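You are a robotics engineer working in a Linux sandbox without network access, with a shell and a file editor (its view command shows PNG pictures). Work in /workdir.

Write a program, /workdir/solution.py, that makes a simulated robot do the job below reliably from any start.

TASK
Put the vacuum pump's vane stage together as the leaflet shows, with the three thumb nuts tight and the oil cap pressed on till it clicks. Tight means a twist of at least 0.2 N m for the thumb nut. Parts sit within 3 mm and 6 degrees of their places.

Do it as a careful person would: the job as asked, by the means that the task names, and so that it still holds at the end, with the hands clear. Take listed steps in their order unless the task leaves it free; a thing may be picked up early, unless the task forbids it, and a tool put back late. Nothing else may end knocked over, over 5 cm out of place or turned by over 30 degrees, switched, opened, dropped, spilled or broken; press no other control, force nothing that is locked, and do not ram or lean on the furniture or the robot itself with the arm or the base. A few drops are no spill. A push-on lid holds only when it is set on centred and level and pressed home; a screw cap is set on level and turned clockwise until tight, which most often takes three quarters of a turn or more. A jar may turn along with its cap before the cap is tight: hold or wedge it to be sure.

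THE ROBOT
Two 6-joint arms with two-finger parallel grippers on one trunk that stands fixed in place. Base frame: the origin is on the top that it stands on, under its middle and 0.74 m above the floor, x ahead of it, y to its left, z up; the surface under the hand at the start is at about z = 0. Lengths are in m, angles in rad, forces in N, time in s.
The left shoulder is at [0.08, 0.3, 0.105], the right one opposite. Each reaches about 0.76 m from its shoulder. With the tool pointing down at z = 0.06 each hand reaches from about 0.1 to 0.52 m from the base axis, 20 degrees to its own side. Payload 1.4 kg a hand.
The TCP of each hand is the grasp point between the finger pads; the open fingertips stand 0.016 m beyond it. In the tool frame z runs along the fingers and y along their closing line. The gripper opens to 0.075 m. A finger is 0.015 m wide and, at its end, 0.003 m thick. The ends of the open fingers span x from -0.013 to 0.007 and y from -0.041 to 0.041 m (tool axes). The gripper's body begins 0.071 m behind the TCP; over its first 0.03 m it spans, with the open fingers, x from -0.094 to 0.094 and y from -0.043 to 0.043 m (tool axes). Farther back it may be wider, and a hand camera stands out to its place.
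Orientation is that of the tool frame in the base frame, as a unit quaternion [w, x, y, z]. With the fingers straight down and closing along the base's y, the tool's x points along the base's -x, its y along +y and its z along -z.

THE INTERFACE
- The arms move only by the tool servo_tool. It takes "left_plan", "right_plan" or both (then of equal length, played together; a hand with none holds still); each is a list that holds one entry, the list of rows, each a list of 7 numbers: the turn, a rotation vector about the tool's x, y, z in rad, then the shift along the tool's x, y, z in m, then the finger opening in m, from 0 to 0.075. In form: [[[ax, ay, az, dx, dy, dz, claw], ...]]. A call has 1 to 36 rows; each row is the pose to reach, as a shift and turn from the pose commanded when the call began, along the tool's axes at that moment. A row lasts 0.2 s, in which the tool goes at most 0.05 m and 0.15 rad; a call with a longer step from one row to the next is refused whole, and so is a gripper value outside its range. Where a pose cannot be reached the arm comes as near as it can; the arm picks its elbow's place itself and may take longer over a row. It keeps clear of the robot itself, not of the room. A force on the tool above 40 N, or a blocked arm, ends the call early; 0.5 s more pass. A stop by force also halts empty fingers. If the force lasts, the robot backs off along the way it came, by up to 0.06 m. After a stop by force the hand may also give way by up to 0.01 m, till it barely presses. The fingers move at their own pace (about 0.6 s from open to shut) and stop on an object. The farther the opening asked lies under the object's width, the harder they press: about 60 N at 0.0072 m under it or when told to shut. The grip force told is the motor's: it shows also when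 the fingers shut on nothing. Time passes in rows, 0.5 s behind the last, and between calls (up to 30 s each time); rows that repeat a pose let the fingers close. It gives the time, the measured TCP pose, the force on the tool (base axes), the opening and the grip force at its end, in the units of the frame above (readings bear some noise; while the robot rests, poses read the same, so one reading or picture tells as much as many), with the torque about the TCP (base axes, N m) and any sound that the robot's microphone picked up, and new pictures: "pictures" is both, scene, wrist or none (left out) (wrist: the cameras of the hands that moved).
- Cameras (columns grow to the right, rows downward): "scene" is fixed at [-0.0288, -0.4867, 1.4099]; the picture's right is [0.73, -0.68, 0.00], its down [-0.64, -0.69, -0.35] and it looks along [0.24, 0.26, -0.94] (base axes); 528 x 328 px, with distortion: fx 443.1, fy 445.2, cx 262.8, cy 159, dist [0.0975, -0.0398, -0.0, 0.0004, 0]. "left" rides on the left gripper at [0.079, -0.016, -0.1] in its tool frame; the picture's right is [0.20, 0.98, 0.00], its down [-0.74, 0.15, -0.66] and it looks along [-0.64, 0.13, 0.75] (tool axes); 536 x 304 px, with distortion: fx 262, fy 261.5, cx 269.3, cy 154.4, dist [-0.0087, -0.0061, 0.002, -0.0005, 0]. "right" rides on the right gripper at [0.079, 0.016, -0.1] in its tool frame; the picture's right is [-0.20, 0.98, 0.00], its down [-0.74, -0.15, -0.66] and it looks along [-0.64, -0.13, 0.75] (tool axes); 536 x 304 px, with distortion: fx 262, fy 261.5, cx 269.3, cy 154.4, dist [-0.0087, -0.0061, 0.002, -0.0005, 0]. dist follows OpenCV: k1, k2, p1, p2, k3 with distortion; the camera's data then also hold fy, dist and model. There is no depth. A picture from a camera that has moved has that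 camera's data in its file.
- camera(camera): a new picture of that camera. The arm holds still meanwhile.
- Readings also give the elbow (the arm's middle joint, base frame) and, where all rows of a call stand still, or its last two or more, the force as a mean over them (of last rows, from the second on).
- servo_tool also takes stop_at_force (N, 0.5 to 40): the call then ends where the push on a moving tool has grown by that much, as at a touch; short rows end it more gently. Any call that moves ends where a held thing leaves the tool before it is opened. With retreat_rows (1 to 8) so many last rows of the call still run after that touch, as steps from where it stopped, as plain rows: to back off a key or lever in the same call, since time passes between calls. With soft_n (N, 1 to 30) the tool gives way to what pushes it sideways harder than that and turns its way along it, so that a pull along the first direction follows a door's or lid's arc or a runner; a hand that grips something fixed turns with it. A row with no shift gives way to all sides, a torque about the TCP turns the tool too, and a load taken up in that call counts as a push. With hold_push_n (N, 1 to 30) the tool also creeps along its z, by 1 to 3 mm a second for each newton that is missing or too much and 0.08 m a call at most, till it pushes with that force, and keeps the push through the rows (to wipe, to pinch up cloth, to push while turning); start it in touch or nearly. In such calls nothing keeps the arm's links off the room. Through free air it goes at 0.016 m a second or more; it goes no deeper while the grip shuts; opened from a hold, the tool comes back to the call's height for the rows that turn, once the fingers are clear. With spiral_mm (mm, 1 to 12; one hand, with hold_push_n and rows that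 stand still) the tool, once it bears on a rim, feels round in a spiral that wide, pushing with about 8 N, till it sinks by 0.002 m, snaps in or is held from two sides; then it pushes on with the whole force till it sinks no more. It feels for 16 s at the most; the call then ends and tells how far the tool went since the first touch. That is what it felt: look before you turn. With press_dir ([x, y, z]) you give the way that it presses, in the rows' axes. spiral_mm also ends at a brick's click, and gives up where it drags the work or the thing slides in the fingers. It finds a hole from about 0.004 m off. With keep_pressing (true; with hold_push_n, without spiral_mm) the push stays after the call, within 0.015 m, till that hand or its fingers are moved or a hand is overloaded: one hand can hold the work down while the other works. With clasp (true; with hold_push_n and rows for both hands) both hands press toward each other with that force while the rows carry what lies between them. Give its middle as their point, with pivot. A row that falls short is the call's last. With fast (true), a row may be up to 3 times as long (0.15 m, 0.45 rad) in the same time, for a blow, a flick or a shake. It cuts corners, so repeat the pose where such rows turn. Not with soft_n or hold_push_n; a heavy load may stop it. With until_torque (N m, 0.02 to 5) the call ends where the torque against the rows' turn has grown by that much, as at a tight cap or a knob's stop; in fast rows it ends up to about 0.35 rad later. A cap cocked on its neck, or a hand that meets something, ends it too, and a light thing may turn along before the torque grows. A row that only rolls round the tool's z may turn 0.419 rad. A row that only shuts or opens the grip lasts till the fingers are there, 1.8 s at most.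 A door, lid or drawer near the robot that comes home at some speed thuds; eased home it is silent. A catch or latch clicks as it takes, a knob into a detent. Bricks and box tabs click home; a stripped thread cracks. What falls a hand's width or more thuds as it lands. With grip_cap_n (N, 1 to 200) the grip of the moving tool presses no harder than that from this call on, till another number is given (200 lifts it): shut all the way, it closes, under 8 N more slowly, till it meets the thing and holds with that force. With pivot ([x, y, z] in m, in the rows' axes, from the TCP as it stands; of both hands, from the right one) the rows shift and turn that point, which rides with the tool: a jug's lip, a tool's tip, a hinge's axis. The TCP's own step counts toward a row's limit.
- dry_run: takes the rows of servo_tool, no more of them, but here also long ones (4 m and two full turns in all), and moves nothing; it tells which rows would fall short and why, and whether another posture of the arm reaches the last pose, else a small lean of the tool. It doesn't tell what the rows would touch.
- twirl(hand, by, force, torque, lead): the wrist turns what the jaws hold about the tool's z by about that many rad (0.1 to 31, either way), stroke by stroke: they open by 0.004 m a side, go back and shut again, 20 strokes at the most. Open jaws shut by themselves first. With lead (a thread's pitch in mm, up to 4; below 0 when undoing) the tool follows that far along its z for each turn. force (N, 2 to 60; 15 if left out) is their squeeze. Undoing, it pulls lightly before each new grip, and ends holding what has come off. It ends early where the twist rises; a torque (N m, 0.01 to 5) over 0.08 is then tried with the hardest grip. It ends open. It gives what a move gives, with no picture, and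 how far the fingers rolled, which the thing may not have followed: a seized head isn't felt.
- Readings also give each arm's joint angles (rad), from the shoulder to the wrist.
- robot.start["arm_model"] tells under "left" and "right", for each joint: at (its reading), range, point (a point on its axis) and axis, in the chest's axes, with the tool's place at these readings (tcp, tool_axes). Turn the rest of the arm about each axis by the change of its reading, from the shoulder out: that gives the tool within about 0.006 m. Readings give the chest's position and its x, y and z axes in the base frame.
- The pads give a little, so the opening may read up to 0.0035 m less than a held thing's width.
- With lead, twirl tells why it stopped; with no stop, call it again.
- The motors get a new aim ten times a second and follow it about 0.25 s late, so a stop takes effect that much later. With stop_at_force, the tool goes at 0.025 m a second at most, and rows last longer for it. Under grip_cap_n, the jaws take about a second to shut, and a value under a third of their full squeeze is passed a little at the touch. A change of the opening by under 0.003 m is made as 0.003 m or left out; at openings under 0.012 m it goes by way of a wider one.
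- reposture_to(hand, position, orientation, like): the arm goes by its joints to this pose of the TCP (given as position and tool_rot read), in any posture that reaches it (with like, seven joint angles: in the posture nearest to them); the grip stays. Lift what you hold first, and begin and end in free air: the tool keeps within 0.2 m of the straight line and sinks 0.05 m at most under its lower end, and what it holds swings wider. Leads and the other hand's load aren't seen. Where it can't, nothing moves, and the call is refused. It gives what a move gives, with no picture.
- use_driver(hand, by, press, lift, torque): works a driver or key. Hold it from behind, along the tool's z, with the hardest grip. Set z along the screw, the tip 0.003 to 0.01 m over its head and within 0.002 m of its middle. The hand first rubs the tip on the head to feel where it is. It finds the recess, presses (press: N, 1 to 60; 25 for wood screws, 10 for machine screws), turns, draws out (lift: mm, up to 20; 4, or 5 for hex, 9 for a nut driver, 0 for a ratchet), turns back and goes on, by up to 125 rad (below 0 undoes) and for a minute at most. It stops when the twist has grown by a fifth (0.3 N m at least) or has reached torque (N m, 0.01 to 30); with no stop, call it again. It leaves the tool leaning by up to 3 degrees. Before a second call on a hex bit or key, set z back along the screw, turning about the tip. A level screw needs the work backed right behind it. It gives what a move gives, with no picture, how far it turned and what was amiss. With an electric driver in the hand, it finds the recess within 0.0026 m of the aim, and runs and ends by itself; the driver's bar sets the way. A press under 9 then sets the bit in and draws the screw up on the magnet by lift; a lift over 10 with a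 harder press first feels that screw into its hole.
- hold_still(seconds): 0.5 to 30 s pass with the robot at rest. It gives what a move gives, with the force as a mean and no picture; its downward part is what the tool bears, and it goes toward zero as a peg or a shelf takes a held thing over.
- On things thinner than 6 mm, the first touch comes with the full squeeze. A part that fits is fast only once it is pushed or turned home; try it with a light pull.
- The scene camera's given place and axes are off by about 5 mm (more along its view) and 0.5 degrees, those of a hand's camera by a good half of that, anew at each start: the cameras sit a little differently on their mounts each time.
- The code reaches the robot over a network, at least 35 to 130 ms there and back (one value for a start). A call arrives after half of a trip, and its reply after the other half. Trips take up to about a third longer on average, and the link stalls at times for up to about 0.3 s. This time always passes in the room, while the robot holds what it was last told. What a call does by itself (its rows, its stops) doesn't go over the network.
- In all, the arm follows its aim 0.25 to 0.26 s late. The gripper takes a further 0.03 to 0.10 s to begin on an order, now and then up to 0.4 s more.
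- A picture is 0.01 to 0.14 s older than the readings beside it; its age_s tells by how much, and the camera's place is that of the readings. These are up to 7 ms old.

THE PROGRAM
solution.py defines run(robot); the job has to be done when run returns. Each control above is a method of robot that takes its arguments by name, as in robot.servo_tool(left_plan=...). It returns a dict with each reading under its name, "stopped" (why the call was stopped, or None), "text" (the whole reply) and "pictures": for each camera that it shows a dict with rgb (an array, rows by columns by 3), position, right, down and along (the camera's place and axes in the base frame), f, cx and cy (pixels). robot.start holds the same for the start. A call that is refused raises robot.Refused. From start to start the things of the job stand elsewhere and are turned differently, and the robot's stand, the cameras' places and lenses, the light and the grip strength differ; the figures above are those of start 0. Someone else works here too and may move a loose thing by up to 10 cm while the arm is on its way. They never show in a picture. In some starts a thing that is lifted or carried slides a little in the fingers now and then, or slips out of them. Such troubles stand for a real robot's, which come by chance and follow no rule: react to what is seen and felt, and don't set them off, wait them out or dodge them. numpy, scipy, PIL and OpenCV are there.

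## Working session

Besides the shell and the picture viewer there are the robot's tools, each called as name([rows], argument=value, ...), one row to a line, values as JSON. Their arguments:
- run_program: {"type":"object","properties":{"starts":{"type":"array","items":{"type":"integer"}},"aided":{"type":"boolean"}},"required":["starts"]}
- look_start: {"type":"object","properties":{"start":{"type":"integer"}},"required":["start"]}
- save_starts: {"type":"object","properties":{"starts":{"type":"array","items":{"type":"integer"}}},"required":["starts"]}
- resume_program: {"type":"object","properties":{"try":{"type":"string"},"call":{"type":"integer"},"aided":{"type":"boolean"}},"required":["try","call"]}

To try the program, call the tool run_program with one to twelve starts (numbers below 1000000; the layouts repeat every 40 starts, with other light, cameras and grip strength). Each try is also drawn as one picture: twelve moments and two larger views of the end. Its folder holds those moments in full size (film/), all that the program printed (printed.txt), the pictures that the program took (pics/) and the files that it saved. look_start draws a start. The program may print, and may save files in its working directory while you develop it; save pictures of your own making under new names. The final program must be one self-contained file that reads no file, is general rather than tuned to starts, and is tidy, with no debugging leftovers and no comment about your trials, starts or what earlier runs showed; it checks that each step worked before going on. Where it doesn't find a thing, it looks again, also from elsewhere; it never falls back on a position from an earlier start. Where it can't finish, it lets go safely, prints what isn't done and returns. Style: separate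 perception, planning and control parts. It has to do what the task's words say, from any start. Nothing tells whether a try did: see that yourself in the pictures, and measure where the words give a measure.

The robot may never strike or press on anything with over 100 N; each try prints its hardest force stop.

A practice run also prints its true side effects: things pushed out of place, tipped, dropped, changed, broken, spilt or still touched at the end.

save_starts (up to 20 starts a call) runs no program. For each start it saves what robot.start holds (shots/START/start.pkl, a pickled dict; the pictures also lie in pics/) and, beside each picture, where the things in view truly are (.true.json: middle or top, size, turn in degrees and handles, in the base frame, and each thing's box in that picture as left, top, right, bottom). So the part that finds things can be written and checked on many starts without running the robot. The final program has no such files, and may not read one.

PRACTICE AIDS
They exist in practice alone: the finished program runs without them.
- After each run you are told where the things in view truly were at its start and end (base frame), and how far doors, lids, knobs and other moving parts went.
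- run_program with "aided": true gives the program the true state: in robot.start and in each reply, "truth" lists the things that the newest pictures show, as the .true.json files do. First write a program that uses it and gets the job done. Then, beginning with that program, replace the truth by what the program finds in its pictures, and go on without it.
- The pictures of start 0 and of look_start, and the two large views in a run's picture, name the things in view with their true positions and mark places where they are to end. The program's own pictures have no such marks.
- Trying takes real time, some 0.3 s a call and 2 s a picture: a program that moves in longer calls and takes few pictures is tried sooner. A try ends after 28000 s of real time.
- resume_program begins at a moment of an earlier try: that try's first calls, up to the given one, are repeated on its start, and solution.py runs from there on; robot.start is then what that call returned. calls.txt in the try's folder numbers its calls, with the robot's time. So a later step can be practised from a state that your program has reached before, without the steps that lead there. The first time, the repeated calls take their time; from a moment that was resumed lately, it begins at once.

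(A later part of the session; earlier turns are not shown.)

```bash
cd /workdir && cat src/00_head.py src/10_geometry.py src/20_shapes.py
```

```text
"""Assembles the vane stage of a vacuum pump with two soft arms and their hand cameras.

The file has six parts: geometry and kinematics, the shapes of the things, perception,
planning, control, and the job itself. Lengths are in m unless a name says mm.
"""
import contextlib
import itertools

import cv2
import numpy as np
from scipy.spatial import ConvexHull
from scipy.spatial.transform import Rotation

MM = 1e-3
DEG = np.pi / 180
X, Y, Z = np.eye(3)


class Trouble(Exception):
    """A step did not work out."""


class Slip(Trouble):
    """A thing has left the fingers."""


class Impasse(Exception):
    """The job cannot be finished."""
# ======================================================================================
# Geometry and kinematics
# ======================================================================================

def norm(v):
    return np.linalg.norm(v, axis=-1)


def unit(v):
    return v / np.maximum(norm(v), 1e-12)[..., None]


def skew(v):
    return np.array([[0, -v[2], v[1]], [v[2], 0, -v[0]], [-v[1], v[0], 0]])


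def pose(rotation=np.eye(3), position=(0, 0, 0)):
    T = np.eye(4)
    T[:3, :3], T[:3, 3] = rotation, position
    return T


def shift(*position):
    """The shift by x, y, z, by a vector, or by each of a stack of vectors."""
    v = np.asarray(position[0] if len(position) == 1 else position, float)
    T = np.tile(np.eye(4), v.shape[:-1] + (1, 1))
    T[..., :3, 3] = v
    return T


def spin(axis, angles):
    """The turn (or turns) about an axis through the origin, as 4 x 4 matrices."""
    K = np.zeros((4, 4))
    K[:3, :3] = skew(axis)
    a = np.asarray(angles, float)[..., None, None]
    return np.eye(4) + np.sin(a) * K + (1 - np.cos(a)) * (K @ K)


def twist(d):
    """The pose made of a rotation vector d[:3] and a shift d[3:]."""
    return pose(cv2.Rodrigues(np.array(d[:3], float))[0], d[3:])


def untwist(T):
    return np.r_[Rotation.from_matrix(T[:3, :3]).as_rotvec(), T[:3, 3]]


def inverse(T):
    return pose(T[:3, :3].T, -T[:3, :3].T @ T[:3, 3])


def apply(T, points):
    return points @ np.swapaxes(T[..., :3, :3], -1, -2) + T[..., None, :3, 3]


def adjoint(T):
    """Carries a small twist from the frame T to the frame that T is given in."""
    A = np.zeros((6, 6))
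    A[:3, :3] = A[3:, 3:] = T[:3, :3]
    A[3:, :3] = skew(T[:3, 3]) @ T[:3, :3]
    return A


def angle_between(a, b):
    return np.arccos(np.clip(np.sum(unit(a) * unit(b), axis=-1), -1, 1))


def yaw_of(T):
    return np.arctan2(T[1, 0] - T[0, 1], T[0, 0] + T[1, 1])


DOWN = pose(np.diag([-1.0, 1, -1]))
JOINT_LOW = np.array([-2.583, -1.536, 0.035, -1.536, 0.035, -2.059])
JOINT_HIGH = np.array([3.019, 2.059, 3.054, 1.536, 3.107, 2.059])


class Chain:
    """The nominal kinematics of one arm. Joint vectors and poses may come in stacks."""

    def __init__(self, side):
        self.side = side
        self.base = np.array([0.06, 0.3 * side, 0.105])
        self.points = self.base + np.array([[0, 0, 0], [0.02, 0, 0], [0.02, 0, 0.264], [-0.04, 0, 0.509],
                                            [-0.04, 0, 0.583], [-0.04, 0, 0.583]])
        self.axes = np.array([-side * Z, Y, Y, Y, -side * X, Y])
        self.rest = pose(np.c_[X, side * Z, -side * Y], self.points[5] + [0.044, -0.1663 * side, 0])

    def links(self, q):
        """The tool's pose, and a point on each joint's axis with its direction."""
        T, points, axes = np.broadcast_to(np.eye(4), q.shape[:-1] + (4, 4)), [], []
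        for j, (point, axis) in enumerate(zip(self.points, self.axes)):
            points.append(T[..., :3, :3] @ point + T[..., :3, 3])
            axes.append(T[..., :3, :3] @ axis)
            step = spin(axis, q[..., j])
            step[..., :3, 3] = point - step[..., :3, :3] @ point
            T = T @ step
        return T @ self.rest, np.stack(points, -2), np.stack(axes, -2)

    def tool(self, q):
        return self.links(q)[0]

    def jacobian(self, q, point):
        """Rows: the turn of the tool and the shift of a point that rides with it."""
        _, points, axes = self.links(q)
        return np.r_[axes.T, np.cross(axes, point - points).T]

    def lever(self, q, point):
        """The lever that a weight at a point of the tool has on each joint."""
        T, points, axes = self.links(q)
        return (np.cross(apply(T, np.array([point])) - points, -Z) * axes).sum(-1)

    def joints(self, T):
        """The joint angles for a tool pose; NaN where the arm is too short."""
        x, z = T[..., :3, 0], T[..., :3, 2]
        wrist = T[..., :3, 3] - 0.1663 * z - 0.044 * x - self.base
        azimuth = np.arctan2(wrist[..., 1], wrist[..., 0])
        out = np.stack([np.cos(azimuth), np.sin(azimuth), 0 * azimuth], -1)
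        lean = np.arctan2((z * out).sum(-1), z[..., 2]) % (2 * np.pi)
        swing = np.arccos(np.clip(-self.side * (z * np.cross(Z, out)).sum(-1), -1, 1))
        a = (wrist * out).sum(-1) - 0.02 - 0.074 * np.sin(lean)
        b = wrist[..., 2] - 0.074 * np.cos(lean)
        upper, lower = 0.264, np.hypot(0.06, 0.245)
        cosine = (a * a + b * b - upper ** 2 - lower ** 2) / (2 * upper * lower)
        bend = np.arccos(np.where(abs(cosine) < 1, cosine, np.nan))
        shoulder = np.arctan2(a, b) - np.arctan2(lower * np.sin(bend), upper + lower * np.cos(bend))
        elbow = bend + np.arctan2(0.06, 0.245)
        unrolled = np.cos(lean)[..., None] * out - np.sin(lean)[..., None] * Z
        roll = np.arctan2((x * np.cross(z, unrolled)).sum(-1), (x * unrolled).sum(-1))
        return np.stack([-self.side * azimuth, shoulder, elbow, lean - shoulder - elbow, swing,
                         -self.side * roll], -1)


def joint_margin(q):
    """How far the joints are from the ends of their ranges; -1 for no solution."""
    return np.nan_to_num(np.minimum(q - JOINT_LOW, JOINT_HIGH - q).min(-1), nan=-1.0)
# ======================================================================================
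# Shapes: the solids and the visible edges of the things (given in mm, kept in m)
# ======================================================================================

class Hull:
    """A convex solid."""

    def __init__(self, corners):
        self.corners = np.array(corners, float)
        planes = np.unique(ConvexHull(self.corners).equations.round(7), axis=0)
        self.normals, self.offsets = planes[:, :3], planes[:, 3]

    def distance(self, points):
        return (points @ self.normals.T + self.offsets).max(-1)

    def hides(self, points, eye, grow):
        height = points @ self.normals.T + self.offsets - grow
        rate = (eye - points) @ self.normals.T
        crossing = -height / np.where(abs(rate) < 1e-12, 1e-12, rate)
        entry = np.where(rate <= -1e-12, crossing, 0).max(1)
        leave = np.where(rate > -1e-12, crossing, 1).min(1)
        return np.maximum(entry, 0) < np.minimum(leave, 1)


class Tube:
    """An upright cylinder, hollow if it has a bore."""

    def __init__(self, x, y, radius, bore, low, high):
        self.centre, self.radius, self.bore, self.low, self.high = np.array([x, y]), radius, bore, low, high
        self.corners = np.array([[x + radius * np.cos(a), y + radius * np.sin(a), z]
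                                 for a in np.arange(8) * np.pi / 4 for z in (low, high)])

    def distance(self, points):
        r = norm(points[..., :2] - self.centre)
        across = np.maximum(r - self.radius, self.bore - r) if self.bore else r - self.radius
        along = np.maximum(self.low - points[..., 2], points[..., 2] - self.high)
        return np.hypot(np.maximum(across, 0), np.maximum(along, 0)) + np.minimum(np.maximum(across, along), 0)

    def hides(self, points, eye, grow):
        ray = eye - points
        rise = np.where(abs(ray[:, 2]) < 1e-12, 1e-12, ray[:, 2])
        a, b = (self.low - grow - points[:, 2]) / rise, (self.high + grow - points[:, 2]) / rise
        entry, leave = np.maximum(np.minimum(a, b), 0), np.minimum(np.maximum(a, b), 1)
        start, way = points[:, :2] - self.centre, ray[:, :2]
        nearest = np.clip(-(start * way).sum(1) / np.maximum((way * way).sum(1), 1e-12), entry, leave)
        r_near, r_in, r_out = (norm(start + t[:, None] * way) for t in (nearest, entry, leave))
        in_wall = np.maximum(r_in, r_out) > self.bore - grow if self.bore else True
        return (entry < leave) & (r_near < self.radius + grow) & in_wall


class Shape:
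    """Solids, sharp edges (as points 1 mm apart), and what shows only against the background: the
    sides of upright cylinders, and the far half of their rounded rims."""

    def __init__(self):
        self.solids, self.sides, self.rounded = [], [], []
        self.points, self.tangents = np.zeros((0, 3)), np.zeros((0, 3))

    def add_edge(self, points, tangents):
        self.points = np.r_[self.points, points * MM]
        self.tangents = np.r_[self.tangents, tangents]

    def line(self, *corners):
        for a, b in zip(np.array(corners[:-1], float), np.array(corners[1:], float)):
            t = np.arange(0.75, norm(b - a) - 0.5, 1.0)[:, None]
            self.add_edge(a + t * unit(b - a), np.tile(unit(b - a), (len(t), 1)))

    def rectangle(self, x0, x1, y0, y1, z):
        self.line((x0, y0, z), (x1, y0, z), (x1, y1, z), (x0, y1, z), (x0, y0, z))

    def circle(self, x, y, z, radius, outside=()):
        """A level circle, less its arcs that lie inside the discs (x, y, radius)."""
        a = np.linspace(0, 2 * np.pi, int(2 * np.pi * radius), endpoint=False)
        points = np.c_[x + radius * np.cos(a), y + radius * np.sin(a), z + 0 * a]
        keep = np.ones(len(a), bool)
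        for disc in outside:
            keep &= norm(points[:, :2] - disc[:2]) > disc[2] - 0.01
        self.add_edge(points[keep], np.c_[-np.sin(a), np.cos(a), 0 * a][keep])

    def block(self, x0, x1, y0, y1, z0, z1, top=True, uprights=True, foot=False):
        self.solids.append(Hull(np.array(list(itertools.product((x0, x1), (y0, y1), (z0, z1)))) * MM))
        for z in [z1] * top + [z0] * foot:
            self.rectangle(x0, x1, y0, y1, z)
        for x, y in itertools.product((x0, x1), (y0, y1)) if uprights else ():
            self.line((x, y, z0), (x, y, z1))

    def cylinder(self, x, y, radius, z0, z1, bore=0.0, top=True, foot=False, sides=True, outside=()):
        self.solids.append(Tube(*np.array([x, y, radius, bore, z0, z1]) * MM))
        for z in [z1] * top + [z0] * foot:
            self.circle(x, y, z, radius, outside)
        if sides:
            self.sides.append(self.solids[-1])

    def finish(self):
        self.corners = np.concatenate([solid.corners for solid in self.solids])
        self.middle = (self.corners.min(0) + self.corners.max(0)) / 2
        self.radius = norm(self.corners - self.middle).max()
        self.skin = np.r_[self.corners, self.points[::8]]
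        return self

    def edges(self, eye):
        """Edge points and their directions as seen from eye, whether hidden or not."""
        points, tangents = [self.points], [self.tangents]
        for tube in self.sides:
            away = eye[:2] - tube.centre
            spread = np.arccos(min(1.0, tube.radius / max(norm(away), 1e-9)))
            z = np.arange(tube.low + 0.75 * MM, tube.high - 0.5 * MM, MM)
            for a in np.arctan2(away[1], away[0]) + np.array([-spread, spread]):
                rim = tube.centre + tube.radius * np.array([np.cos(a), np.sin(a)])
                points.append(np.c_[np.tile(rim, (len(z), 1)), z])
                tangents.append(np.tile(Z, (len(z), 1)))
            if tube in self.rounded:
                a = np.arctan2(away[1], away[0]) + np.arange(spread, 2 * np.pi - spread, MM / tube.radius)
                points.append(np.c_[tube.centre + tube.radius * np.c_[np.cos(a), np.sin(a)], tube.high + 0 * a])
                tangents.append(np.c_[-np.sin(a), np.cos(a), 0 * a])
        return np.concatenate(points), np.concatenate(tangents)

    def hides(self, points, eye, grow):
        hidden = np.zeros(len(points), bool)
        for solid in self.solids:
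            hidden |= solid.hides(points, eye, grow)
        return hidden

    def distance(self, points):
        return np.min([solid.distance(points) for solid in self.solids], axis=0)

    def lowest(self, T):
        return apply(T, self.corners)[:, 2].min()


def on_bolt_circle(*degrees):
    return [(47.0 * np.cos(a * DEG), 47.0 * np.sin(a * DEG)) for a in degrees]


STUDS = on_bolt_circle(0, 120, 240)
DOWELS = on_bolt_circle(60, 300)
SHAFT = (-3.0, 0.0)
PLATE_MM, STUD_MM, STAGE_MM, COVER_MM = 52.0, 51.0, 28.0, 8.5
PIN_PLACES = [(0, -22, 4), (0, 22, 4)]
VANE_PLACES = [(0, y, 4) for y in (-57, -19, 19, 57)]


def pump_shape():
    """The origin is the middle of the bolt circle, on top of the plate."""
    s = Shape()
    s.block(-61, 61, -62, 62, -15.3, 0, foot=True)
    s.block(-59.5, 59.5, -60.7, 60.7, -44.3, -15.3, top=False)
    s.block(-65, 65, -88, 88, -PLATE_MM, -44.3, uprights=False)
    s.block(SHAFT[0] - 4.6, SHAFT[0] + 4.6, -4.6, 4.6, 0, 24.5)
    for x, y in itertools.product((-55, 55), (-76, 76)):
        s.cylinder(x, y, 6.5, -44.3, -39, top=False, sides=False)
    for x, y in STUDS:
        s.cylinder(x, y, 3.9, 0, STUD_MM)
    for x, y in DOWELS:
        s.circle(x, y, 0, 4.77)
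    return s.finish()


def lugged_disc(s, radius, bore, height, lugs, lug_radius, hole_radius):
    discs = [(0, 0, radius)] + [(x, y, lug_radius) for x, y in lugs]
    s.cylinder(0, 0, radius, 0, height, bore=bore, foot=True, outside=discs)
    for x, y in lugs:
        s.cylinder(x, y, lug_radius, 0, height, foot=True, outside=discs)
        s.circle(x, y, height, hole_radius)
        s.circle(x, y, 0, hole_radius)


def ring_shape():
    s = Shape()
    lugged_disc(s, 38.1, 30.3, STAGE_MM, STUDS + DOWELS, 10.15, 4.9)
    s.circle(0, 0, STAGE_MM, 30.3)
    s.circle(0, 0, 0, 30.3)
    return s.finish()


def cover_shape():
    s = Shape()
    lugged_disc(s, 38.2, 0, COVER_MM, STUDS, 10.8, 4.5)
    s.cylinder(0, 0, 13, COVER_MM, 23.2, foot=True)
    s.cylinder(0, 0, 5.9, 23.2, 31, foot=True)
    return s.finish()


def rotor_shape():
    s = Shape()
    s.cylinder(0, 0, 26, 0, STAGE_MM, foot=True)
    for z, other in ((0, STAGE_MM), (STAGE_MM, 0)):
        s.rectangle(-5.23, 5.23, -5.23, 5.23, z)
        y = 3.29 * np.sign(z - other)
        for quarter in spin(Z, np.arange(4) * np.pi / 2):
            s.line(*apply(quarter, np.array([[25.8, -y, z], [9.7, -y, z], [9.7, y, z], [25.8, y, z], [25.8, y, other]])))
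    return s.finish()


def pin_shape():
    s = Shape()
    s.cylinder(0, 0, 3.92, 0.8, 33, foot=True)
    s.circle(0, 0, 34, 3.1)
    return s.finish()


def vane_shape():
    s = Shape()
    s.block(-7.7, 7.7, -2.8, 2.8, 0, 27, foot=True)
    return s.finish()


def nut_shape():
    s = Shape()
    s.cylinder(0, 0, 8.5, 0, 11.3, top=False, foot=True)
    s.cylinder(0, 0, 13, 11.3, 22, top=False, foot=True)
    s.circle(0, 0, 22, 12.4)
    s.circle(0, 0, 22, 4.35)
    s.circle(0, 0, 0, 4.35)
    return s.finish()


def cap_shape():
    s = Shape()
    s.cylinder(0, 0, 11, 0, 14.6, top=False, foot=True)
    s.rounded.append(s.solids[0])
    s.cylinder(0, 0, 9.5, 14.6, 16, sides=False)
    return s.finish()


def rack_shape(width, length, height, foot_length):
    s = Shape()
    s.block(-width, width, -length, length, 4, height)
    s.block(-12, 12, -foot_length, foot_length, 0, 4, uprights=False)
    return s.finish()


def leaflet_shape():
    """A board that leans back on a prop."""
    s = Shape()
    s.solids.append(Hull(np.array([(x, y, z) for y in (-210, 210) for x, z in ((-96, 0), (96, 0), (96, 265))]) * MM))
    s.line((-96, -210, 1), (96, -210, 265), (96, 210, 265), (-96, 210, 1), (-96, -210, 1))
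    return s.finish()


# Levels of a finger from its tip backward: z, the x of its back edge, its thickness.
FINGER = np.array([[15, -6.7, 2.8], [-12.2, -29.8, 7.5], [-45, -61, 21], [-55, -94, 23.5], [-70, -94, 24.5]])
FINGER_FRONT = 5.7
WIDE_OPEN = 0.075
FINGER_TIP = np.array([(x, 0, FINGER[0, 0]) for x in (FINGER_FRONT, FINGER[0, 1])]) * MM


def finger_shape(gap, camera_y):
    """Both fingers in the tool frame, with the edges that the hand's camera sees well."""
    s = Shape()
    for side in (-1, 1):
        def corner(x, y, z):
            return x, side * (gap / MM / 2 + y), z
        levels = [[corner(x, y, z) for x in (FINGER_FRONT, back) for y in (0, thick)] for z, back, thick in FINGER]
        s.solids += [Hull(np.array(a + b) * MM) for a, b in zip(levels, levels[1:])]
        tip = corner(5.52, 0, 14.96)
        s.line(tip, corner(5.52, 2.8, 14.96), corner(5.75, 7.52, -12.23), corner(5.94, 22.53, -48.66))
        if gap > 12 * MM and gap / 2 - side * camera_y > 4 * MM:
            s.line(tip, corner(-6.73, 0, 14.75), corner(-29.76, 0.78, -12), corner(-55.27, 2.67, -40))
    return s.finish()


def rod(start, end, radius, spacing):
    """Spheres (x, y, z, radius) along a line."""
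    return [(*centre, radius) for centre in np.linspace(start, end, int(norm(np.subtract(end, start)) / spacing) + 2)]


def hand_spheres(gap, camera_y):
    """Spheres in the tool frame that fill the fingers, the gripper and its camera."""
    spheres, y = [], gap / MM / 2
    for side in (-1, 1):
        for z in (13.5, 10, 6, 1, -5, -12, -20, -30, -42, -58):
            back, thick = (np.interp(-z, -FINGER[:, 0], FINGER[:, k]) for k in (1, 2))
            r = thick / 2
            spheres += rod((FINGER_FRONT - r, side * (y + r), z), (back + r, side * (y + r), z), r, max(2.4 * r, 7))
        spheres += rod((-46, side * (y + 12), -30), (-59, side * (y + 19), -45), 2, 15) + [(-92, side * (y + 21), -57, 2)]
    if gap < 0.022:  # too narrow a slot to let a stud pass
        spheres += rod((-18, 0, -2), (-58, 0, -46), 3, 8) + rod((-66, 0, -50), (-91, 0, -58), 3, 9)
    spheres += [(x, y, -86, 18) for x in (-78, -44, -10) for y in (-48, -16, 16, 48)]
    spheres += rod((28, 0, -102), (80, 1.2 * camera_y / MM, -112), 26, 30) + rod((-44, 0, -125), (-44, 0, -166), 40, 50)
    return np.array(spheres) * MM


def guard_spheres(camera_y):
    """Spheres in the tool frame that the robot keeps clear of its own body, whatever the opening."""
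    spheres = rod((50, 0.8 * camera_y / MM, -103), (84, 1.15 * camera_y / MM, -115), 29, 20)
    spheres += rod((0, -57, -63), (0, 57, -63), 25, 25) + rod((-89, 0, -78), (-78, 0, -221), 24, 25)
    for side in (-1, 1):
        spheres += rod((-1, 37 * side, 3), (-87, 55 * side, -67), 24, 20) + rod((3, 53 * side, -34), (-47, 60 * side, -67), 20, 25)
    return np.array(spheres) * MM


def stand_shape():
    """The mast between the arms, and their feet."""
    s = Shape()
    s.cylinder(0, 0, 20, 0, 700)
    s.cylinder(0, 0, 36, 0, 60)
    for y in (-300, 300):
        s.cylinder(60, y, 28, 0, 130)
        s.solids.append(Hull([np.array([60 + r * np.cos(a), y + r * np.sin(a) + 71 * np.sign(np.sin(a)), z]) * MM
                              for a in np.arange(1, 16, 2) * np.pi / 8 for r, z in ((25, 0), (25, 48), (12, 64))]))
    return s.finish()


STAND = stand_shape()
```

```bash
cd /workdir && sed -n 1,250p src/70_job.py
```

```text
# ======================================================================================
# The job
# ======================================================================================

PARTS = {PIN: 2, ROTOR: 1, RING: 1, VANE: 4, COVER: 1, NUT: 3, CAP: 1}
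ON_THE_TABLE = {PUMP: 1, LEAFLET: 1, RING: 1, COVER: 1, VANE_RACK: 1, PIN_RACK: 1, ROTOR: 1, NUT: 3, CAP: 1}
PUSH_FIT = 27.0  # N, enough for the tightest dowel or cap
TIGHT = 0.2  # N m, the least twist of a nut
THREAD = 6.8 * 2 * np.pi  # the most that a nut turns before it is down
HOME = 0.002  # how far from its place a part may seem to be


class Job:
    def __init__(self, robot):
        self.world = World()
        self.planner = Planner(self.world)
        self.lookout = Lookout(self.world, self.planner)
        self.arms = {name: Arm(robot, self.world, hand) for name, hand in self.world.hands.items()}
        self.to_do = dict(PARTS)

    # ---- the steps of the leaflet

    def seats(self):
        """The seats in their order. The first two nuts come up again, to be tried once the third is down."""
        def at(x, y, z):
            return shift(x * MM, y * MM, z * MM)
        pump, = self.world.all(PUMP)
        for x, y in DOWELS:
            yield Seat(PIN, pump, at(x, y, -12), mouth=12, push=PUSH_FIT)
        yield Seat(ROTOR, pump, at(*SHAFT, 0), mouth=24.5)
        yield Seat(RING, pump, at(0, 0, 0), mouth=STUD_MM, release=14)
        for quarter in spin(Z, np.arange(4) * np.pi / 2):
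            yield Seat(VANE, self.world.all(ROTOR)[0], quarter @ at(18.5, 0, 0), mouth=STAGE_MM, release=15)
        yield Seat(COVER, pump, at(0, 0, STAGE_MM), mouth=STUD_MM - STAGE_MM)
        nuts = [Seat(NUT, pump, at(x, y, STAGE_MM + COVER_MM), mouth=14.5, release=7.5) for x, y in STUDS]
        yield from nuts + nuts[:2]
        yield Seat(CAP, self.world.all(COVER)[0], at(0, 0, 23.2), mouth=8, push=PUSH_FIT)

    def assemble(self):
        self.persist("table", self.survey)
        for seat in self.seats():
            self.complete(seat)

    def complete(self, seat):
        def step():
            if not seat.done:
                self.fill(seat)
            if seat.kind is NUT:
                self.screw_down(seat)
        self.persist(seat.kind.name, step, seat)
        self.to_do[seat.kind] -= not seat.done
        seat.done = True

    def persist(self, name, step, seat=None):
        """Repeats a step till it has worked, and backs off after each failure."""
        for attempt in range(12):
            try:
                if attempt:
                    self.back_off(seat)
                return step()
            except Trouble as trouble:
                print(f"{name}: {trouble}")
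                trace("TROUBLE", trouble)
        raise Impasse(f"{name}: giving up")

    def fill(self, seat):
        """Brings a part home in its seat, by way of free places on the table if one grip won't do. A part
        that an earlier attempt has left in the seat is checked once more before it is taken out."""
        if seat.thing in self.world.things and seat.thing.fitted:
            with contextlib.suppress(Trouble):
                seat.thing.seen = None
                return self.check(self.arm_near(seat.thing.middle()), seat)
        for _ in range(4):
            self.search(PARTS)
            if seat.kind is CAP and self.world.lost_near is not None:
                self.tell_ends(*self.world.all(CAP))
            if self.planner.grips(self.loose(seat), seat):
                break
            self.rearrange(self.planner.random.choice(self.loose(seat)), seat)
        arm = self.pick(seat)
        self.present(arm, seat)
        seat.thing = arm.hand.held
        with contextlib.suppress(Slip):  # so near to the seat, it may well have fallen in
            self.insert(arm, seat)
        self.release(arm, seat)
        self.check(arm, seat)

    def rearrange(self, thing, seat):
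        """Puts a thing where, or so that, it is easier to take to its seat."""
        self.confirm(self.arm_near(thing.middle()), thing)
        try:
            spare = self.planner.spare_seat(thing, seat)
        except Trouble:
            arm = self.fish_out(thing)
            spare = self.planner.spare_seat(thing, seat)
        else:
            spare.thing = thing
            arm = self.pick(spare)
        self.set_down(arm, spare)
        if not thing.seen:
            self.confirm(arm, thing)

    def back_off(self, seat):
        """Gets the hands clear of the work, and puts down what they hold."""
        for arm in self.arms.values():
            if not is_parked(arm.hand):
                if arm.hand.held is None and arm.is_gripping():
                    arm.open_by(0.007)
                self.get_clear(arm)
                if arm.hand.held is not None:
                    self.set_down(arm, self.planner.spare_seat(arm.hand.held, seat))

    def finish(self):
        """Lets go, takes both hands away, and tells what is left undone."""
        for arm in self.arms.values():
            with contextlib.suppress(Trouble):
                if arm.hand.held is not None:
                    self.back_off(None)
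                if not is_parked(arm.hand):
                    self.travel(arm, PARKED)
        undone = ", ".join(f"{count} x {kind.name}" for kind, count in self.to_do.items() if count)
        print(f"Not done: {undone}." if undone else "The vane stage is together, the nuts are tight and the cap is on.")

    # ---- getting about

    def get_clear(self, arm):
        """Lifts the hand out of the work: straight up as far as the wrist can, then by shoulder and elbow alone."""
        for _ in range(2):
            try:
                arm.rise(APPROACH, learn=False)
            except Trouble:
                arm.follow([arm.hand.q, self.planner.raised(arm.hand, arm.hand.q, APPROACH)], learn=False)

    def travel(self, arm, goal, opening=None, look=False):
        if opening is not None and not self.planner.may_open(arm.hand, opening):
            trace("no room to open")
            self.get_clear(arm)
        path = self.planner.route(arm.hand, goal, max(arm.hand.gap, opening or 0))
        if opening is not None:
            arm.opening = opening
        arm.follow(path, look=look)

    def use(self, hand):
        """The arm of a hand, once the other arm is out of its way."""
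        for arm in self.arms.values():
            if arm.hand is not hand and not is_parked(arm.hand):
                self.travel(arm, PARKED)
        return self.arms[hand.name]

    def arm_near(self, point):
        return self.use(min(self.world.hands.values(), key=lambda hand: norm(point - hand.chain.base) + 0.1 * is_parked(hand)))

    def close_in(self, arm, target, tolerance):
        """Brings the tool to a target, checking by sight. The target is a function, as each picture may shift it."""
        misses, setbacks = [], 0
        while True:
            misses.append(norm((target() - arm.hand.pose())[:3, 3]))
            trace("at grip", untwist(inverse(arm.hand.pose()) @ target()) / np.repeat([DEG, MM], 3))
            setbacks += len(misses) > 1 and misses[-1] > 0.8 * min(misses[:-1])
            if misses[-1] < tolerance or setbacks == 3:
                break
            arm.nudge(target(), target()[:3, 3], spread(1.5, 1.5, 1, 1), look=True)
        if misses[-1] > tolerance + 0.0025:
            raise Trouble("the fingers do not get to it")

    # ---- finding things

    def survey(self):
        for arm in self.arms.values():
            arm.follow(between([arm.hand.q, self.planner.raised(arm.hand, arm.hand.q, 0.1), PARKED]), look=True)
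        self.search(ON_THE_TABLE)

    def search(self, wanted):
        """Looks the table over, view by view, till so many things of each kind are known. How a lost
        thing lies is told only by a close look."""
        def missing():
            return [kind for kind, count in wanted.items() if len(self.world.all(kind)) < count]
        unseen, lost_near = {kind: 1.0 for kind in missing()}, self.world.lost_near
        for k, point in enumerate(() if lost_near is None else self.lookout.close_to(lost_near)):
            if missing():
                self.look_around(point, missing(), 1 if k else 4)
        for view in range(36):
            kinds = [kind for kind in missing() if kind is not LEAFLET or view < 8]
            if not kinds:
                return
            likely = self.lookout.expectation(lost_near)
            hand, posture = self.lookout.next_view(kinds, [likely * unseen[kind] for kind in kinds])
            self.travel(self.use(hand), posture, 0.0, look=True)
            for kind, shown in zip(kinds, self.lookout.coverage(hand, hand.q[None], kinds)):
                unseen[kind] = unseen[kind] * (1 - 0.8 * shown[0])
                while kind in missing() and (thing := self.world.discover(kind)):
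                    if lost_near is not None:
                        self.world.things.remove(thing)
                        self.look_around(thing.middle(), [kind], 3)
                        break
        raise Impasse("found no " + ", no ".join(kind.name for kind in kinds))

    def look_around(self, point, kinds, views):
        """Looks at a place from several sides, till a thing of one of the kinds has shown from two."""
        arm, eyes = self.arm_near(point), []
        while len(eyes) < views and self.look_at(arm, point, 0.25, eyes, 0.0):
            eyes.append(arm.hand.camera.pose()[:3, 3])
            for thing in filter(None, map(self.world.discover, kinds)):
                if self.inspect(arm, thing, eyes[-1:]) is None:
                    self.inspect(arm, thing, [eyes[-1], arm.hand.camera.pose()[:3, 3]])
                if thing.seen:
                    return
                trace("phantom")
                self.world.things.remove(thing)

    def look_at(self, arm, point, distance, unlike, opening, axis=Z):
        """Takes a picture of a point from another side than some earlier ones, if the arm can."""
        tool = self.planner.viewpoint(arm.hand, point, distance, unlike, axis)
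        if tool is not None:
            self.travel(arm, arm.hand.joints_for(tool), opening, look=True)
        return tool is not None

    def inspect(self, arm, thing, unlike=(), distance=0.2, axis=Z):
        """Takes a good look at a thing, and tells whether it shows."""
        shows = self.look_at(arm, thing.middle(), distance + 0.6 * thing.shape.radius, unlike, WIDE_OPEN, axis) and thing.seen
        if shows and thing.kind is RING and thing.parent is None:
            self.world.sort_lugs(thing)
        return shows

    def confirm(self, arm, thing, unlike=(), axis=Z):
        """Takes a good look at a thing, and counts it as lost if it doesn't show."""
        if not self.inspect(arm, thing, unlike, axis=axis):
            trace("MOVED", thing.name)
            self.world.lose(thing)
            raise Trouble("it is not where it seemed to be")

    def tell_ends(self, cap):
        """Looks at an end of the cap, to know which way round it is."""
        arm, eyes = self.arm_near(cap.middle()), []
        while len(eyes) < 3:
            self.confirm(arm, cap, eyes, cap.pose()[:3, 2])
            if self.world.sort_ends(cap):
                return
            eyes.append(arm.hand.camera.pose()[:3, 3])

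    def get_bearings(self, arm, thing, q):
        """Looks at a thing from a safe distance till the hand knows its way to a posture close to it."""
        hand, eyes = arm.hand, []
        while len(eyes) < 3 and hand.doubt(q, thing) > 4.5 * MM:
            trace("doubt", thing.name, hand.doubt(q, thing) / MM)
            self.inspect(arm, thing, eyes, 0.2 if eyes else 0.23)
            eyes.append(hand.camera.pose()[:3, 3])

    # ---- picking up
```

```bash
cd /workdir && sed -n 250,500p src/70_job.py; cat dev/cp.py
```

```text
    def loose(self, seat):
        """The parts that may go to a seat: the one that is meant for it, else all that are in none."""
        return [seat.thing] if seat.thing in self.world.things else [t for t in self.world.all(seat.kind) if not t.fitted]

    def may_go(self, arm, way_down, opening):
        """Whether there is a free route to a way down, and the robot lets the arm go along both."""
        with contextlib.suppress(Trouble):
            return arm.can_follow(np.r_[self.planner.route(arm.hand, way_down[0], opening), way_down], opening)
        return False

    def choose(self, seat):
        """The best way to take a part for the seat."""
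        for thing, hand, k in self.planner.grips(self.loose(seat), seat):
            reach, arm = Reach(self.planner, thing, hand, k), self.use(hand)
            if self.may_go(arm, reach.joints((reach.height, reach.height / 2, 0, -0.003)), reach.opening):
                return arm, reach
            thing.bar(hand, k)
        raise Trouble("no grip on it is left to try")

    def reach_for(self, seat):
        """Brings open fingers over a thing for the seat, planning anew if a closer look shifts it."""
        for _ in range(8):
            arm, reach = self.choose(seat)
            hand, thing, planned = arm.hand, reach.thing, reach.joints([0])[0]
            trace("grip", thing.name, hand.name, "yaw", round(yaw_of(reach.pose() @ DOWN) / DEG), "pitch", round(np.arcsin(-reach.pose()[2, 0]) / DEG), round(np.arcsin(-thing.kind.grips[reach.k][2, 0]) / DEG), round(thing.kind.widths[reach.k] / MM), "aside", thing.kind.asides[reach.k], "open", round(reach.opening / MM), "room", round(reach.room / MM), reach.height)
            if seat.parent is not None:
                over_seat = hand.joints_for(seat.pose(seat.entry) @ thing.kind.turns @ thing.kind.grips[reach.k])
                self.get_bearings(arm, seat.parent, over_seat[ease(over_seat).argmax()])
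            self.get_bearings(arm, thing, planned)
            if not abs(reach.joints([0]) - planned).max() < 0.04:
                continue
            before = thing.middle()
            self.travel(arm, reach.joints([reach.height])[0], reach.opening, look=True)
            if not thing.seen:
                self.confirm(arm, thing)
            if norm(thing.middle() - before) < 0.008 and reach.room_at([0], reach.opening)[0] > min(reach.room - MM, 0):
                if norm((hand.pose() - reach.pose(reach.height))[:3, 3]) < APPROACH:
                    return arm, reach
                thing.bar(hand, reach.k)
        raise Trouble("the hand does not get over it")

    def pick(self, seat):
        arm, reach = self.reach_for(seat)
        hand, thing = arm.hand, reach.thing
        thing.bar(hand, reach.k)
        thing.misses += 1
        self.close_in(arm, lambda: reach.pose(reach.height), np.clip(reach.room, 2.5 * MM, 8 * MM))
        flat = thing.middle()[2] - thing.shape.lowest(thing.pose()) < 0.005
        self.close_in(arm, lambda: reach.pose(0.004 * flat), 1.6 * MM)
        if flat:  # the fingertips have to go right down beside it
            arm.rise(thing.shape.lowest(thing.pose()) - apply(hand.pose(), FINGER_TIP)[:, 2].min() - 0.5 * MM, learn=False)
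        arm.shut_on(thing.kind.widths[reach.k])
        self.world.grasp(hand, thing, reach.k)
        arm.rise(reach.height, look=True)
        trace("in hand", (untwist(thing.local @ thing.kind.grips[reach.k]) / np.repeat([DEG, MM], 3)))
        return arm

    def fish_out(self, thing):
        """Lifts a thing that no proper grip gets to, by nipping its top any way that there is room for."""
        for hand, grip in self.planner.rough_grips(thing) if thing.is_small_and_loose() else ():
            arm = self.use(hand)
            way_down = hand.joints_for(shift(thing.middle() + np.outer([APPROACH, APPROACH / 2, 0], Z)) @ grip)
            if self.may_go(arm, way_down, WIDE_OPEN):
                break
        else:
            raise Trouble("there is no way to grip it")
        trace("fish out", thing.name, hand.name, (thing.middle() / MM).round(), untwist(grip @ DOWN) / np.repeat([DEG, MM], 3))
        self.get_bearings(arm, thing, way_down[-1])
        self.travel(arm, hand.joints_for(shift(thing.middle() + APPROACH * Z) @ grip), WIDE_OPEN, look=True)
        for height in (APPROACH / 2, 0):
            with contextlib.suppress(Trouble):  # near enough may do
                self.close_in(arm, lambda: shift(thing.middle() + height * Z) @ grip, 2 * MM + height / 10)
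        arm.rest(0.0, rows=5)
        if not arm.is_gripping():
            raise Trouble("the fingers missed it")
        self.world.nip(hand, thing, thing.shape.middle, spread(5, 10, 3, 2))
        arm.rise(APPROACH, look=True)
        return arm

    # ---- putting in

    def carry(self, arm, seat, height, fine=False, **options):
        """Moves the held thing straight to a height over its seat. Returns how it lies to the seat."""
        thing, goal = arm.hand.held, seat.pose(height)
        if thing.kind.round:
            goal = goal @ spin(Z, yaw_of(inverse(goal) @ thing.pose()))
        if fine:
            turn = min(1.5, 0.035 / thing.shape.radius)
            arm.nudge(goal @ inverse(thing.local), thing.pose()[:3, 3], spread(turn, turn, 0.7, 1.5), look=True)
        else:
            arm.move(goal @ inverse(thing.local), look=True, **options)
        trace("offset", seat, thing, f"at {height / MM:.0f}")
        return seat.offset(thing)

    def present(self, arm, seat):
        hand = arm.hand
        turn = self.planner.best_turn(hand, seat)
        if turn is None:
            raise Trouble("its place is out of reach")
        seat.local = seat.local @ turn
        self.travel(arm, hand.joints_for(seat.pose(seat.entry) @ inverse(hand.held.local)), look=True)
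        trace("offset", seat, hand.held, "presented")

    def line_up(self, arm, seat):
        """Brings the held thing just over the mouth of its seat."""
        offset = seat.offset(arm.hand.held)
        for _ in range(5):
            if offset[5] < seat.mouth + MM:
                arm.rise(seat.mouth + 0.006 - offset[5])
            offset = self.carry(arm, seat, seat.mouth + (0.004 if norm(offset[3:5]) < 0.006 else 0.01), fine=True)
            if norm(offset[3:5]) < 0.8 * MM and abs(offset[2]) * arm.hand.held.shape.radius < 0.6 * MM:
                return

    def insert(self, arm, seat):
        """Lowers the held thing through the mouth of its seat, by sight and then by feel."""
        thing, arm.clicked = arm.hand.held, False
        for _ in range(4):
            self.line_up(arm, seat)
            if thing.seen is False and thing.shape.radius > 0.04:
                raise Trouble("it has shifted in the fingers")
            offset = self.carry(arm, seat, max(seat.mouth - 0.007, seat.release - 0.002), learn=False)
            if offset[5] > seat.mouth - 0.004:
                if angle_between(arm.hand.pose()[:3, 2], -Z) < 36 * DEG:
                    arm.feel_in(8, 0.004)
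                else:  # the soft wrist of a slanting hand would wander off in a spiral
                    arm.press(9)
                offset = seat.offset(thing)
                trace("offset", seat, thing, "spiral")
            if norm(offset[3:5]) > 0.008:  # it has slid off to one side
                continue
            if offset[5] < seat.mouth - 0.004:
                break
            self.world.touch(thing, seat.pose(seat.mouth)[2, 3])
        else:
            raise Trouble("it does not go in")
        if offset[5] > seat.release + 0.003:
            offset = self.carry(arm, seat, seat.release, learn=False)
        if seat.push or offset[5] > seat.release + 0.003:
            arm.press(seat.push or 12)
            offset = seat.offset(thing)
            trace("offset", seat, thing, "pressed")
        if offset[5] > seat.release + 0.004 and not seat.push:
            raise Trouble("it sticks on the way in")

    def release(self, arm, seat):
        """Lets go, and looks where the thing has come to rest. All but a nut or a push fit slide on down."""
        thing = seat.thing
        rest = np.clip(seat.offset(thing)[5], 0, seat.mouth - 0.004) * (1 if seat.kind is NUT or seat.push else 0.25)
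        self.world.release(arm.hand, thing, seat.parent, seat.local @ shift(0, 0, rest), spread(1, 1, 0.6, 1 + seat.release / MM / 3))
        thing.fitted = True
        arm.open_by(0.007)
        arm.rise(APPROACH, look=True)
        trace("offset", seat, thing, f"left {thing.seen}")

    def set_down(self, arm, spare):
        """Leaves the held thing in a free place of the table."""
        thing = arm.hand.held
        self.present(arm, spare)
        self.line_up(arm, spare)
        _, _, yaw, x, y, _ = self.carry(arm, spare, -0.002, learn=False)
        self.world.release(arm.hand, thing, None, shift(x, y, 0) @ spare.pose(), spread(0.05, 3 + abs(yaw) / DEG, 2, 0.2))
        arm.open_by(0.012)
        arm.rise(APPROACH, look=True)

    def check(self, arm, seat):
        """Makes sure that a thing is in its seat, and presses it home if it stands proud."""
        thing, eyes = seat.thing, []
        while not self.shows_in_seat(thing, seat):
            if len(eyes) == 2:
                self.world.lose(thing)
                raise Trouble("it is not in its place")
            self.inspect(arm, thing, eyes)
            eyes.append(arm.hand.camera.pose()[:3, 3])
        offset = seat.offset(thing)
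        if norm(offset[3:5]) > 1.5 * HOME or norm(offset[:3]) > 5 * DEG:
            raise Trouble("it sits askew")
        if thing.kind is CAP and not arm.clicked:
            self.tamp(arm, thing, seat)
            if not arm.clicked:
                raise Trouble("it has not clicked")
        elif thing.kind is not NUT and offset[5] > (HOME / 2 if thing.kind is PIN else HOME):
            if abs(self.tamp(arm, thing, seat)) > HOME + 1.5 * MM:
                raise Trouble("it does not go home")

    def shows_in_seat(self, thing, seat):
        """Whether the newest picture shows it. Of a vane that is home, only a brown patch in the slot shows."""
        if thing.kind is not VANE or thing.seen and seat.offset(thing)[5] > 0.007:
            return thing.seen
        thing.put(seat.parent, seat.local, spread(1, 1, 0.6, 0.5))
        return self.world.shows_colour(thing, VANE.crowns)

    def tamp(self, arm, thing, seat):
        """Presses on a thing with the shut fingertips. Returns the height over the seat at which they feel it."""
        hand = arm.hand
        tips = self.planner.fingertips_on(hand, thing)
        self.travel(arm, hand.joints_for(shift(0, 0, APPROACH) @ thing.pose() @ tips), 0.0, look=True)
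        self.close_in(arm, lambda: thing.pose() @ shift(0, 0, 0.004) @ tips, 1.5 * MM)
        arm.move(seat.pose() @ tips, learn=False)
        arm.press(seat.push or 10)
        height = (hand.pose() - seat.pose() @ tips)[2, 3]
        trace("tamped", height / MM)
        if height > -2 * HOME:  # else they have slid off it
            thing.put(seat.parent, seat.local @ shift(0, 0, max(height, 0.0)), spread(1, 1, 0.6, 1))
        arm.rise(APPROACH, look=True)
        return height

    # ---- the nuts

    def screw_down(self, seat):
        """Turns a nut clockwise, stroke by stroke, till it is down and withstands twice the least twist,
        or till the fingers have slid round it for more than a turn under one and a half times that."""
        nut, slid = seat.thing, 0.0
        hand, grips = self.planner.stroke(nut, seat)
        arm, sweep, free_turn = self.use(hand), len(grips) * NUT_STEP, 0.0 if seat.done else THREAD
        self.get_bearings(arm, seat.parent, hand.joints_for(seat.pose() @ grips[0]))
        self.travel(arm, hand.joints_for(seat.pose(APPROACH) @ grips[0]), NUT_OPENING, look=True)
        for turned in np.arange(0, free_turn + 6 * np.pi, sweep):
            self.close_in(arm, lambda: seat.pose() @ grips[0], 2.5 * MM)
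            arm.shut_on(NUT.widths[0])
            path = np.r_[[hand.q], hand.joints_for(seat.pose() @ grips[1:])]
            withstood = arm.wring(path, 2.1 * TIGHT, briskly=turned < free_turn)
            slid += sweep * (withstood > 1.5 * TIGHT)
            arm.rest(NUT_OPENING, rows=3)
            self.world.belief.loosen(nut.slot, spread(0, 0, 0, 0.7))
            arm.follow(np.r_[[hand.q], path[norm(path - hand.q).argmin():0:-1], [hand.joints_for(seat.pose() @ grips[0])]], look=True)
            trace("offset", seat, nut, f"stroke {withstood:.2f}")
            if seat.offset(nut)[5] < HOME and (withstood >= 2.1 * TIGHT or slid > 3 * np.pi):
                arm.rise(APPROACH)
                return
        raise Trouble("it does not come tight")


def run(robot):
    job = Job(robot)
    try:
        job.assemble()
    except (Impasse, robot.Refused) as reason:
        print(reason)
    job.finish()
import sys,glob,pickle; sys.path.insert(0,'/workdir/dev')
from view import *
def job_at(run,n):
    r,_,st=str(run).partition(':'); d=glob.glob(f'/workdir/runs/{int(r):03d}_start{st or "*"}')[0]
    ns=[int(f.split('cp')[-1][:-4]) for f in glob.glob(d+'/cp*.pkl')]; n=max(k for k in ns if k<=n)
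    class U(pickle.Unpickler):
        def persistent_load(s,n): return eval('sol.'+n)
    job=U(open(f'{d}/cp{n}.pkl','rb')).load()
    for h in job.world.hands.values(): h.camera_y=-.0164*h.chain.side
    return job
np.set_printoptions(precision=2,suppress=True,linewidth=200)
```

```bash
cd /workdir && dev/tr 45:90 | grep -n -i -E "rotor|TROUBLE" | head -40; cat src/25_kinds.py | sed -n 1,145p
```

```text
11:[19] found rotor 0.9 412 [171.8 371.8  14. ] [ 0. -0.  1.] 54
50:[58] grip rotor left yaw 84 pitch -30 -30 52 aside 0.0 open 68 room 1000 0.03
90:[107] TROUBLE it does not go in
99:[125] grip rotor right yaw 53 pitch 10 10 52 aside 0.0 open 68 room 41 0.03
100:[125] doubt rotor 4.6705340148052015
118:[146] DONE rotor
127:[152] TROUBLE it slipped out of the fingers
201:[227] TROUBLE it slipped out of the fingers
211:[247] TROUBLE the fingers do not get to it
ALL_ROUND = np.arange(0, 360, 15)
PITCHES = (-38, -30, -20, -10, 0, 10, 20, 30, 40, 50)
SWEEP = 0.019  # how far off its middle the wide open fingers may come down on a small thing
SLANTS = (-90, -70, -55, -45, -40, 45, 50, 60, 70, 80, 90)


def pinches(yaws, width, floor, top, at=(0, 0), cost=0.0, pitches=PITCHES, wall=False):
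    """Ways to pinch a thing from above between two heights: (tool pose in the thing, width, cost).
    The fingers close level, across the yaw, and may lean about their closing line. On a curved
    wall the middle of the pads, which widen backward, goes to the given spot."""
    found = []
    for yaw, pitch in itertools.product(np.asarray(yaws) * DEG, np.asarray(pitches) * DEG):
        beyond = ((top - floor) / 2 - FINGER_FRONT * abs(np.sin(pitch))) / np.cos(pitch)
        aside = wall * (top - floor) / 2 * np.tan(40 * DEG - pitch)
        tool = (shift(np.array([*at, (top + floor) / 2]) * MM) @ spin(Z, yaw) @ shift(-aside * MM, 0, 0)
                @ spin(Y, -pitch) @ DOWN @ shift(0, 0, (beyond - FINGER[0, 0]) * MM))
        found.append((tool, width * MM, cost))
    return found


def slanted_pinches(yaws, width, floor, depth):
    """Pinches that suit a thing both standing and lying, and so can turn it from one to the other. The
    fingertips reach down its axis to the floor, and past the axis by the depth."""
    found = []
    for yaw, pitch in itertools.product(np.asarray(yaws) * DEG, SLANTS):
        tool, side = spin(Y, -pitch * DEG) @ DOWN, np.sign(pitch)
        x, _, z = apply(tool, FINGER_TIP).T
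        found.append((spin(Z, yaw) @ shift(side * (depth * MM - max(side * x)), 0, floor * MM - min(z)) @ tool, width * MM, 3.0))
    return found


def end_pinches(length, radius, floor, roll=0):
    """Pinches on the two ends of a lying thing."""
    lying = shift(0, 0, radius * MM) @ spin(X, np.pi / 2) @ spin(Z, roll * DEG) @ shift(0, 0, -length / 2 * MM)
    return [(inverse(lying) @ tool, width, 4.0) for tool, width, _ in pinches((0, 180), length, floor, 2 * radius, pitches=(-20, 0, 20, 40))]


def lug_pinches():
    """Pinches across a lug of the cover, from beyond its rim or from its flat side, which can turn it over."""
    return [(shift(np.array([*STUDS[0], COVER_MM / 2]) * MM) @ spin(Y, slant * DEG) @ spin(Z, yaw) @ DOWN
             @ shift(0, 0, (5 - FINGER[0, 0]) * MM), 21.6 * MM, 3.0) for slant in range(90, 151, 10) for yaw in (0, np.pi)]


def from_below(grips, height):
    """The same grips from the other end of a thing."""
    return [(shift(0, 0, height * MM) @ spin(X, np.pi) @ tool, width, cost + 1) for tool, width, cost in grips]


def any_colour(r, g, b):
    return r >= 0


def brass(r, g, b):
    return (g > 1.18 * b) & (r > g) & (g > 0.7 * r)


def red(r, g, b):
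    return r > 1.3 * g


def brown(r, g, b):
    return r > 1.16 * g


def glinting(r, g, b):
    """Thin streaks that are brighter than what lies beside them."""
    return g > 1.15 * cv2.morphologyEx(g, cv2.MORPH_OPEN, np.ones((13, 13)))


class Kind:
    """A kind of thing.
    turns: the turns about its axis that change nothing. Each of them repeats the given grips.
    sweeps: grips that may also begin off its middle, so that the fingers draw it out of a tight spot.
    falls: the tilts and rolls in which it may lie after a fall; reversible: its two ends are alike.
    topples: the tilts and rolls from which it tips back upright when it is let go.
    crowns: the places on top where to press it. weight: in kg.
    proof, colour, spots: what a find must show: a share of its outline, and a colour at some spots
    (or not that colour, if it is plain)."""

    def __init__(self, name, shape, turns=(0,), grips=(), sweeps=(), falls=(), topples=(), reversible=False,
                 crowns=((0, 0),), weight=0.0, proof=0.7, colour=any_colour, spots=None, plain=False):
        self.name, self.shape, self.reversible, self.weight = name, shape, reversible, weight
        self.turns, self.round = spin(Z, np.asarray(turns) * DEG), len(turns) > 4
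        grips = [(*grip, 0.0) for grip in grips]
        grips += [(tool, width, cost + 3, aside) for tool, width, cost in sweeps for aside in (-SWEEP, SWEEP)]
        self.grips = np.array([turn @ grip[0] for turn in self.turns for grip in grips])
        self.widths, self.costs, self.asides = (np.tile([grip[k] for grip in grips], len(turns)) for k in (1, 2, 3))
        self.rests = [self.resting(tilt * DEG, roll * DEG) for tilt, roll in [(0, 0), *falls]]
        self.topples = [self.resting(tilt * DEG, roll * DEG) for tilt, roll in topples]
        self.crowns = np.array([(x * MM, y * MM, shape.corners[:, 2].max()) for x, y in crowns])
        around = shape.middle + 0.4 * shape.radius * np.array(list(itertools.product((-1, 0, 1), repeat=3)))
        self.proof, self.colour, self.plain = proof, colour, plain
        self.spots = around if spots is None else np.array(spots) * MM

    def resting(self, tilt, roll):
        """Its pose on a level top."""
        T = spin(X, tilt) @ spin(Z, roll) @ shift(-self.shape.middle * Z)
        return shift(0, 0, -self.shape.lowest(T)) @ T

    def yaws(self, rest):
        """The yaws in which it looks different when it rests so. A reversible thing lies top toward the robot."""
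        if abs(rest[2, 2]) < 0.99:
            return -np.arange(0, np.pi if self.reversible else 2 * np.pi, 3.5 * MM / self.shape.radius)
        return np.zeros(1) if self.round else np.arange(0, 2 * np.pi / len(self.turns), 4.5 * MM / self.shape.radius)


def both_ends(grips, height):
    return grips + from_below(grips, height)


LEAFLET = Kind("leaflet", leaflet_shape(), proof=0.92)
PUMP = Kind("pump base", pump_shape(), proof=0.75)
PIN_RACK = Kind("pin rack", rack_shape(15, 38, 14.8, 60), (0, 180), proof=0.82, colour=brown,
                spots=[(0, -19, 20), (0, 19, 20)], plain=True)
VANE_RACK = Kind("vane rack", rack_shape(16, 74, 12.5, 94), (0, 180), proof=0.74, colour=brown,
                 spots=np.add(VANE_PLACES, (0, 0, 20)))
PIN = Kind("dowel pin", pin_shape(), ALL_ROUND, falls=[(90, 0)], reversible=True,
           proof=0.74, colour=glinting, spots=[(0, 0, z) for z in range(4, 31, 2)],
           grips=pinches([0], 8, 19, 34) + both_ends(slanted_pinches([0], 8, 15, 2.9), 34) + end_pinches(34, 4, 1.1))
ROTOR = Kind("rotor", rotor_shape(), (0, 90, 180, 270), crowns=[(11, 11), (-11, -11)], weight=0.3,
             falls=[(90, roll) for roll in (0, 22, 45, 68)], reversible=True,
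             grips=pinches((30, 45, 60), 52, 10, 28) + both_ends(slanted_pinches((30, 60), 52, 8, 9), 28))
RING = Kind("stator ring", ring_shape(), crowns=[(30, 17), (0, 34), (-34, 0), (0, -34), (30, -17)], weight=0.5, grips=[
    grip for a in (30, 90, 150, 165, 180, 195, 210, 270, 330)
    for grip in pinches((a - 90, a + 90), 11, 15, 28, 32.9 * np.array([np.cos(a * DEG), np.sin(a * DEG)]), wall=True)])
VANE = Kind("vane", vane_shape(), (0, 180), falls=[(90, 0), (90, 90)], reversible=True,
            colour=brown, spots=[(0, 0, 9), (0, 0, 18)],
            grips=pinches([0], 5.6, 17, 27) + pinches([90], 15.4, 17, 27, cost=1.5)
            + end_pinches(27, 2.8, 1.1) + end_pinches(27, 7.7, 3, roll=90)
            + both_ends(slanted_pinches([0], 5.6, 14.5, 6) + slanted_pinches([90], 15.4, 14.5, 1.8), 27))
COVER = Kind("end cover", cover_shape(), (0, 120, 240), falls=[(145, 90)], topples=[(66, 90)], weight=0.13,
             grips=pinches(range(0, 120, 15), 27.5, 11, 23) + lug_pinches())
NUT = Kind("thumb nut", nut_shape(), ALL_ROUND, falls=[(90, 0), (68.3, 0), (180, 0)], colour=brass,
           grips=pinches([0], 26, 9, 22) + slanted_pinches([0], 26, 9, 8) + end_pinches(22, 13, 5)
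           + from_below(pinches([0], 26, 2, 11) + slanted_pinches([0], 26, 2, 8), 22),
           sweeps=pinches([0], 26, 11, 22, pitches=PITCHES[:4]))
CAP = Kind("oil cap", cap_shape(), ALL_ROUND, falls=[(90, 0), (180, 0)], colour=red,
           grips=both_ends(pinches([0], 22, 4, 16) + slanted_pinches([0], 22, 4, 7), 16) + end_pinches(16, 11, 4),
           sweeps=pinches([0], 22, 6, 16, pitches=PITCHES[:4]))
NUT_STEP = 5 * DEG
NUT_SWEEPS = [np.array([grip[0] for grip in pinches(np.arange(720, 0, -NUT_STEP / DEG), 26, 9, 22, pitches=[pitch])])
              for pitch in (15, 25, 5, 35)]
NUT_OPENING = 0.042
FINGERTIPS = np.array([grip[0] for grip in pinches(ALL_ROUND, 0, 0, 0, pitches=(0, 10, 20, 30))])
CONTENTS = {PIN_RACK: (PIN, PIN_PLACES), VANE_RACK: (VANE, VANE_PLACES)}
```

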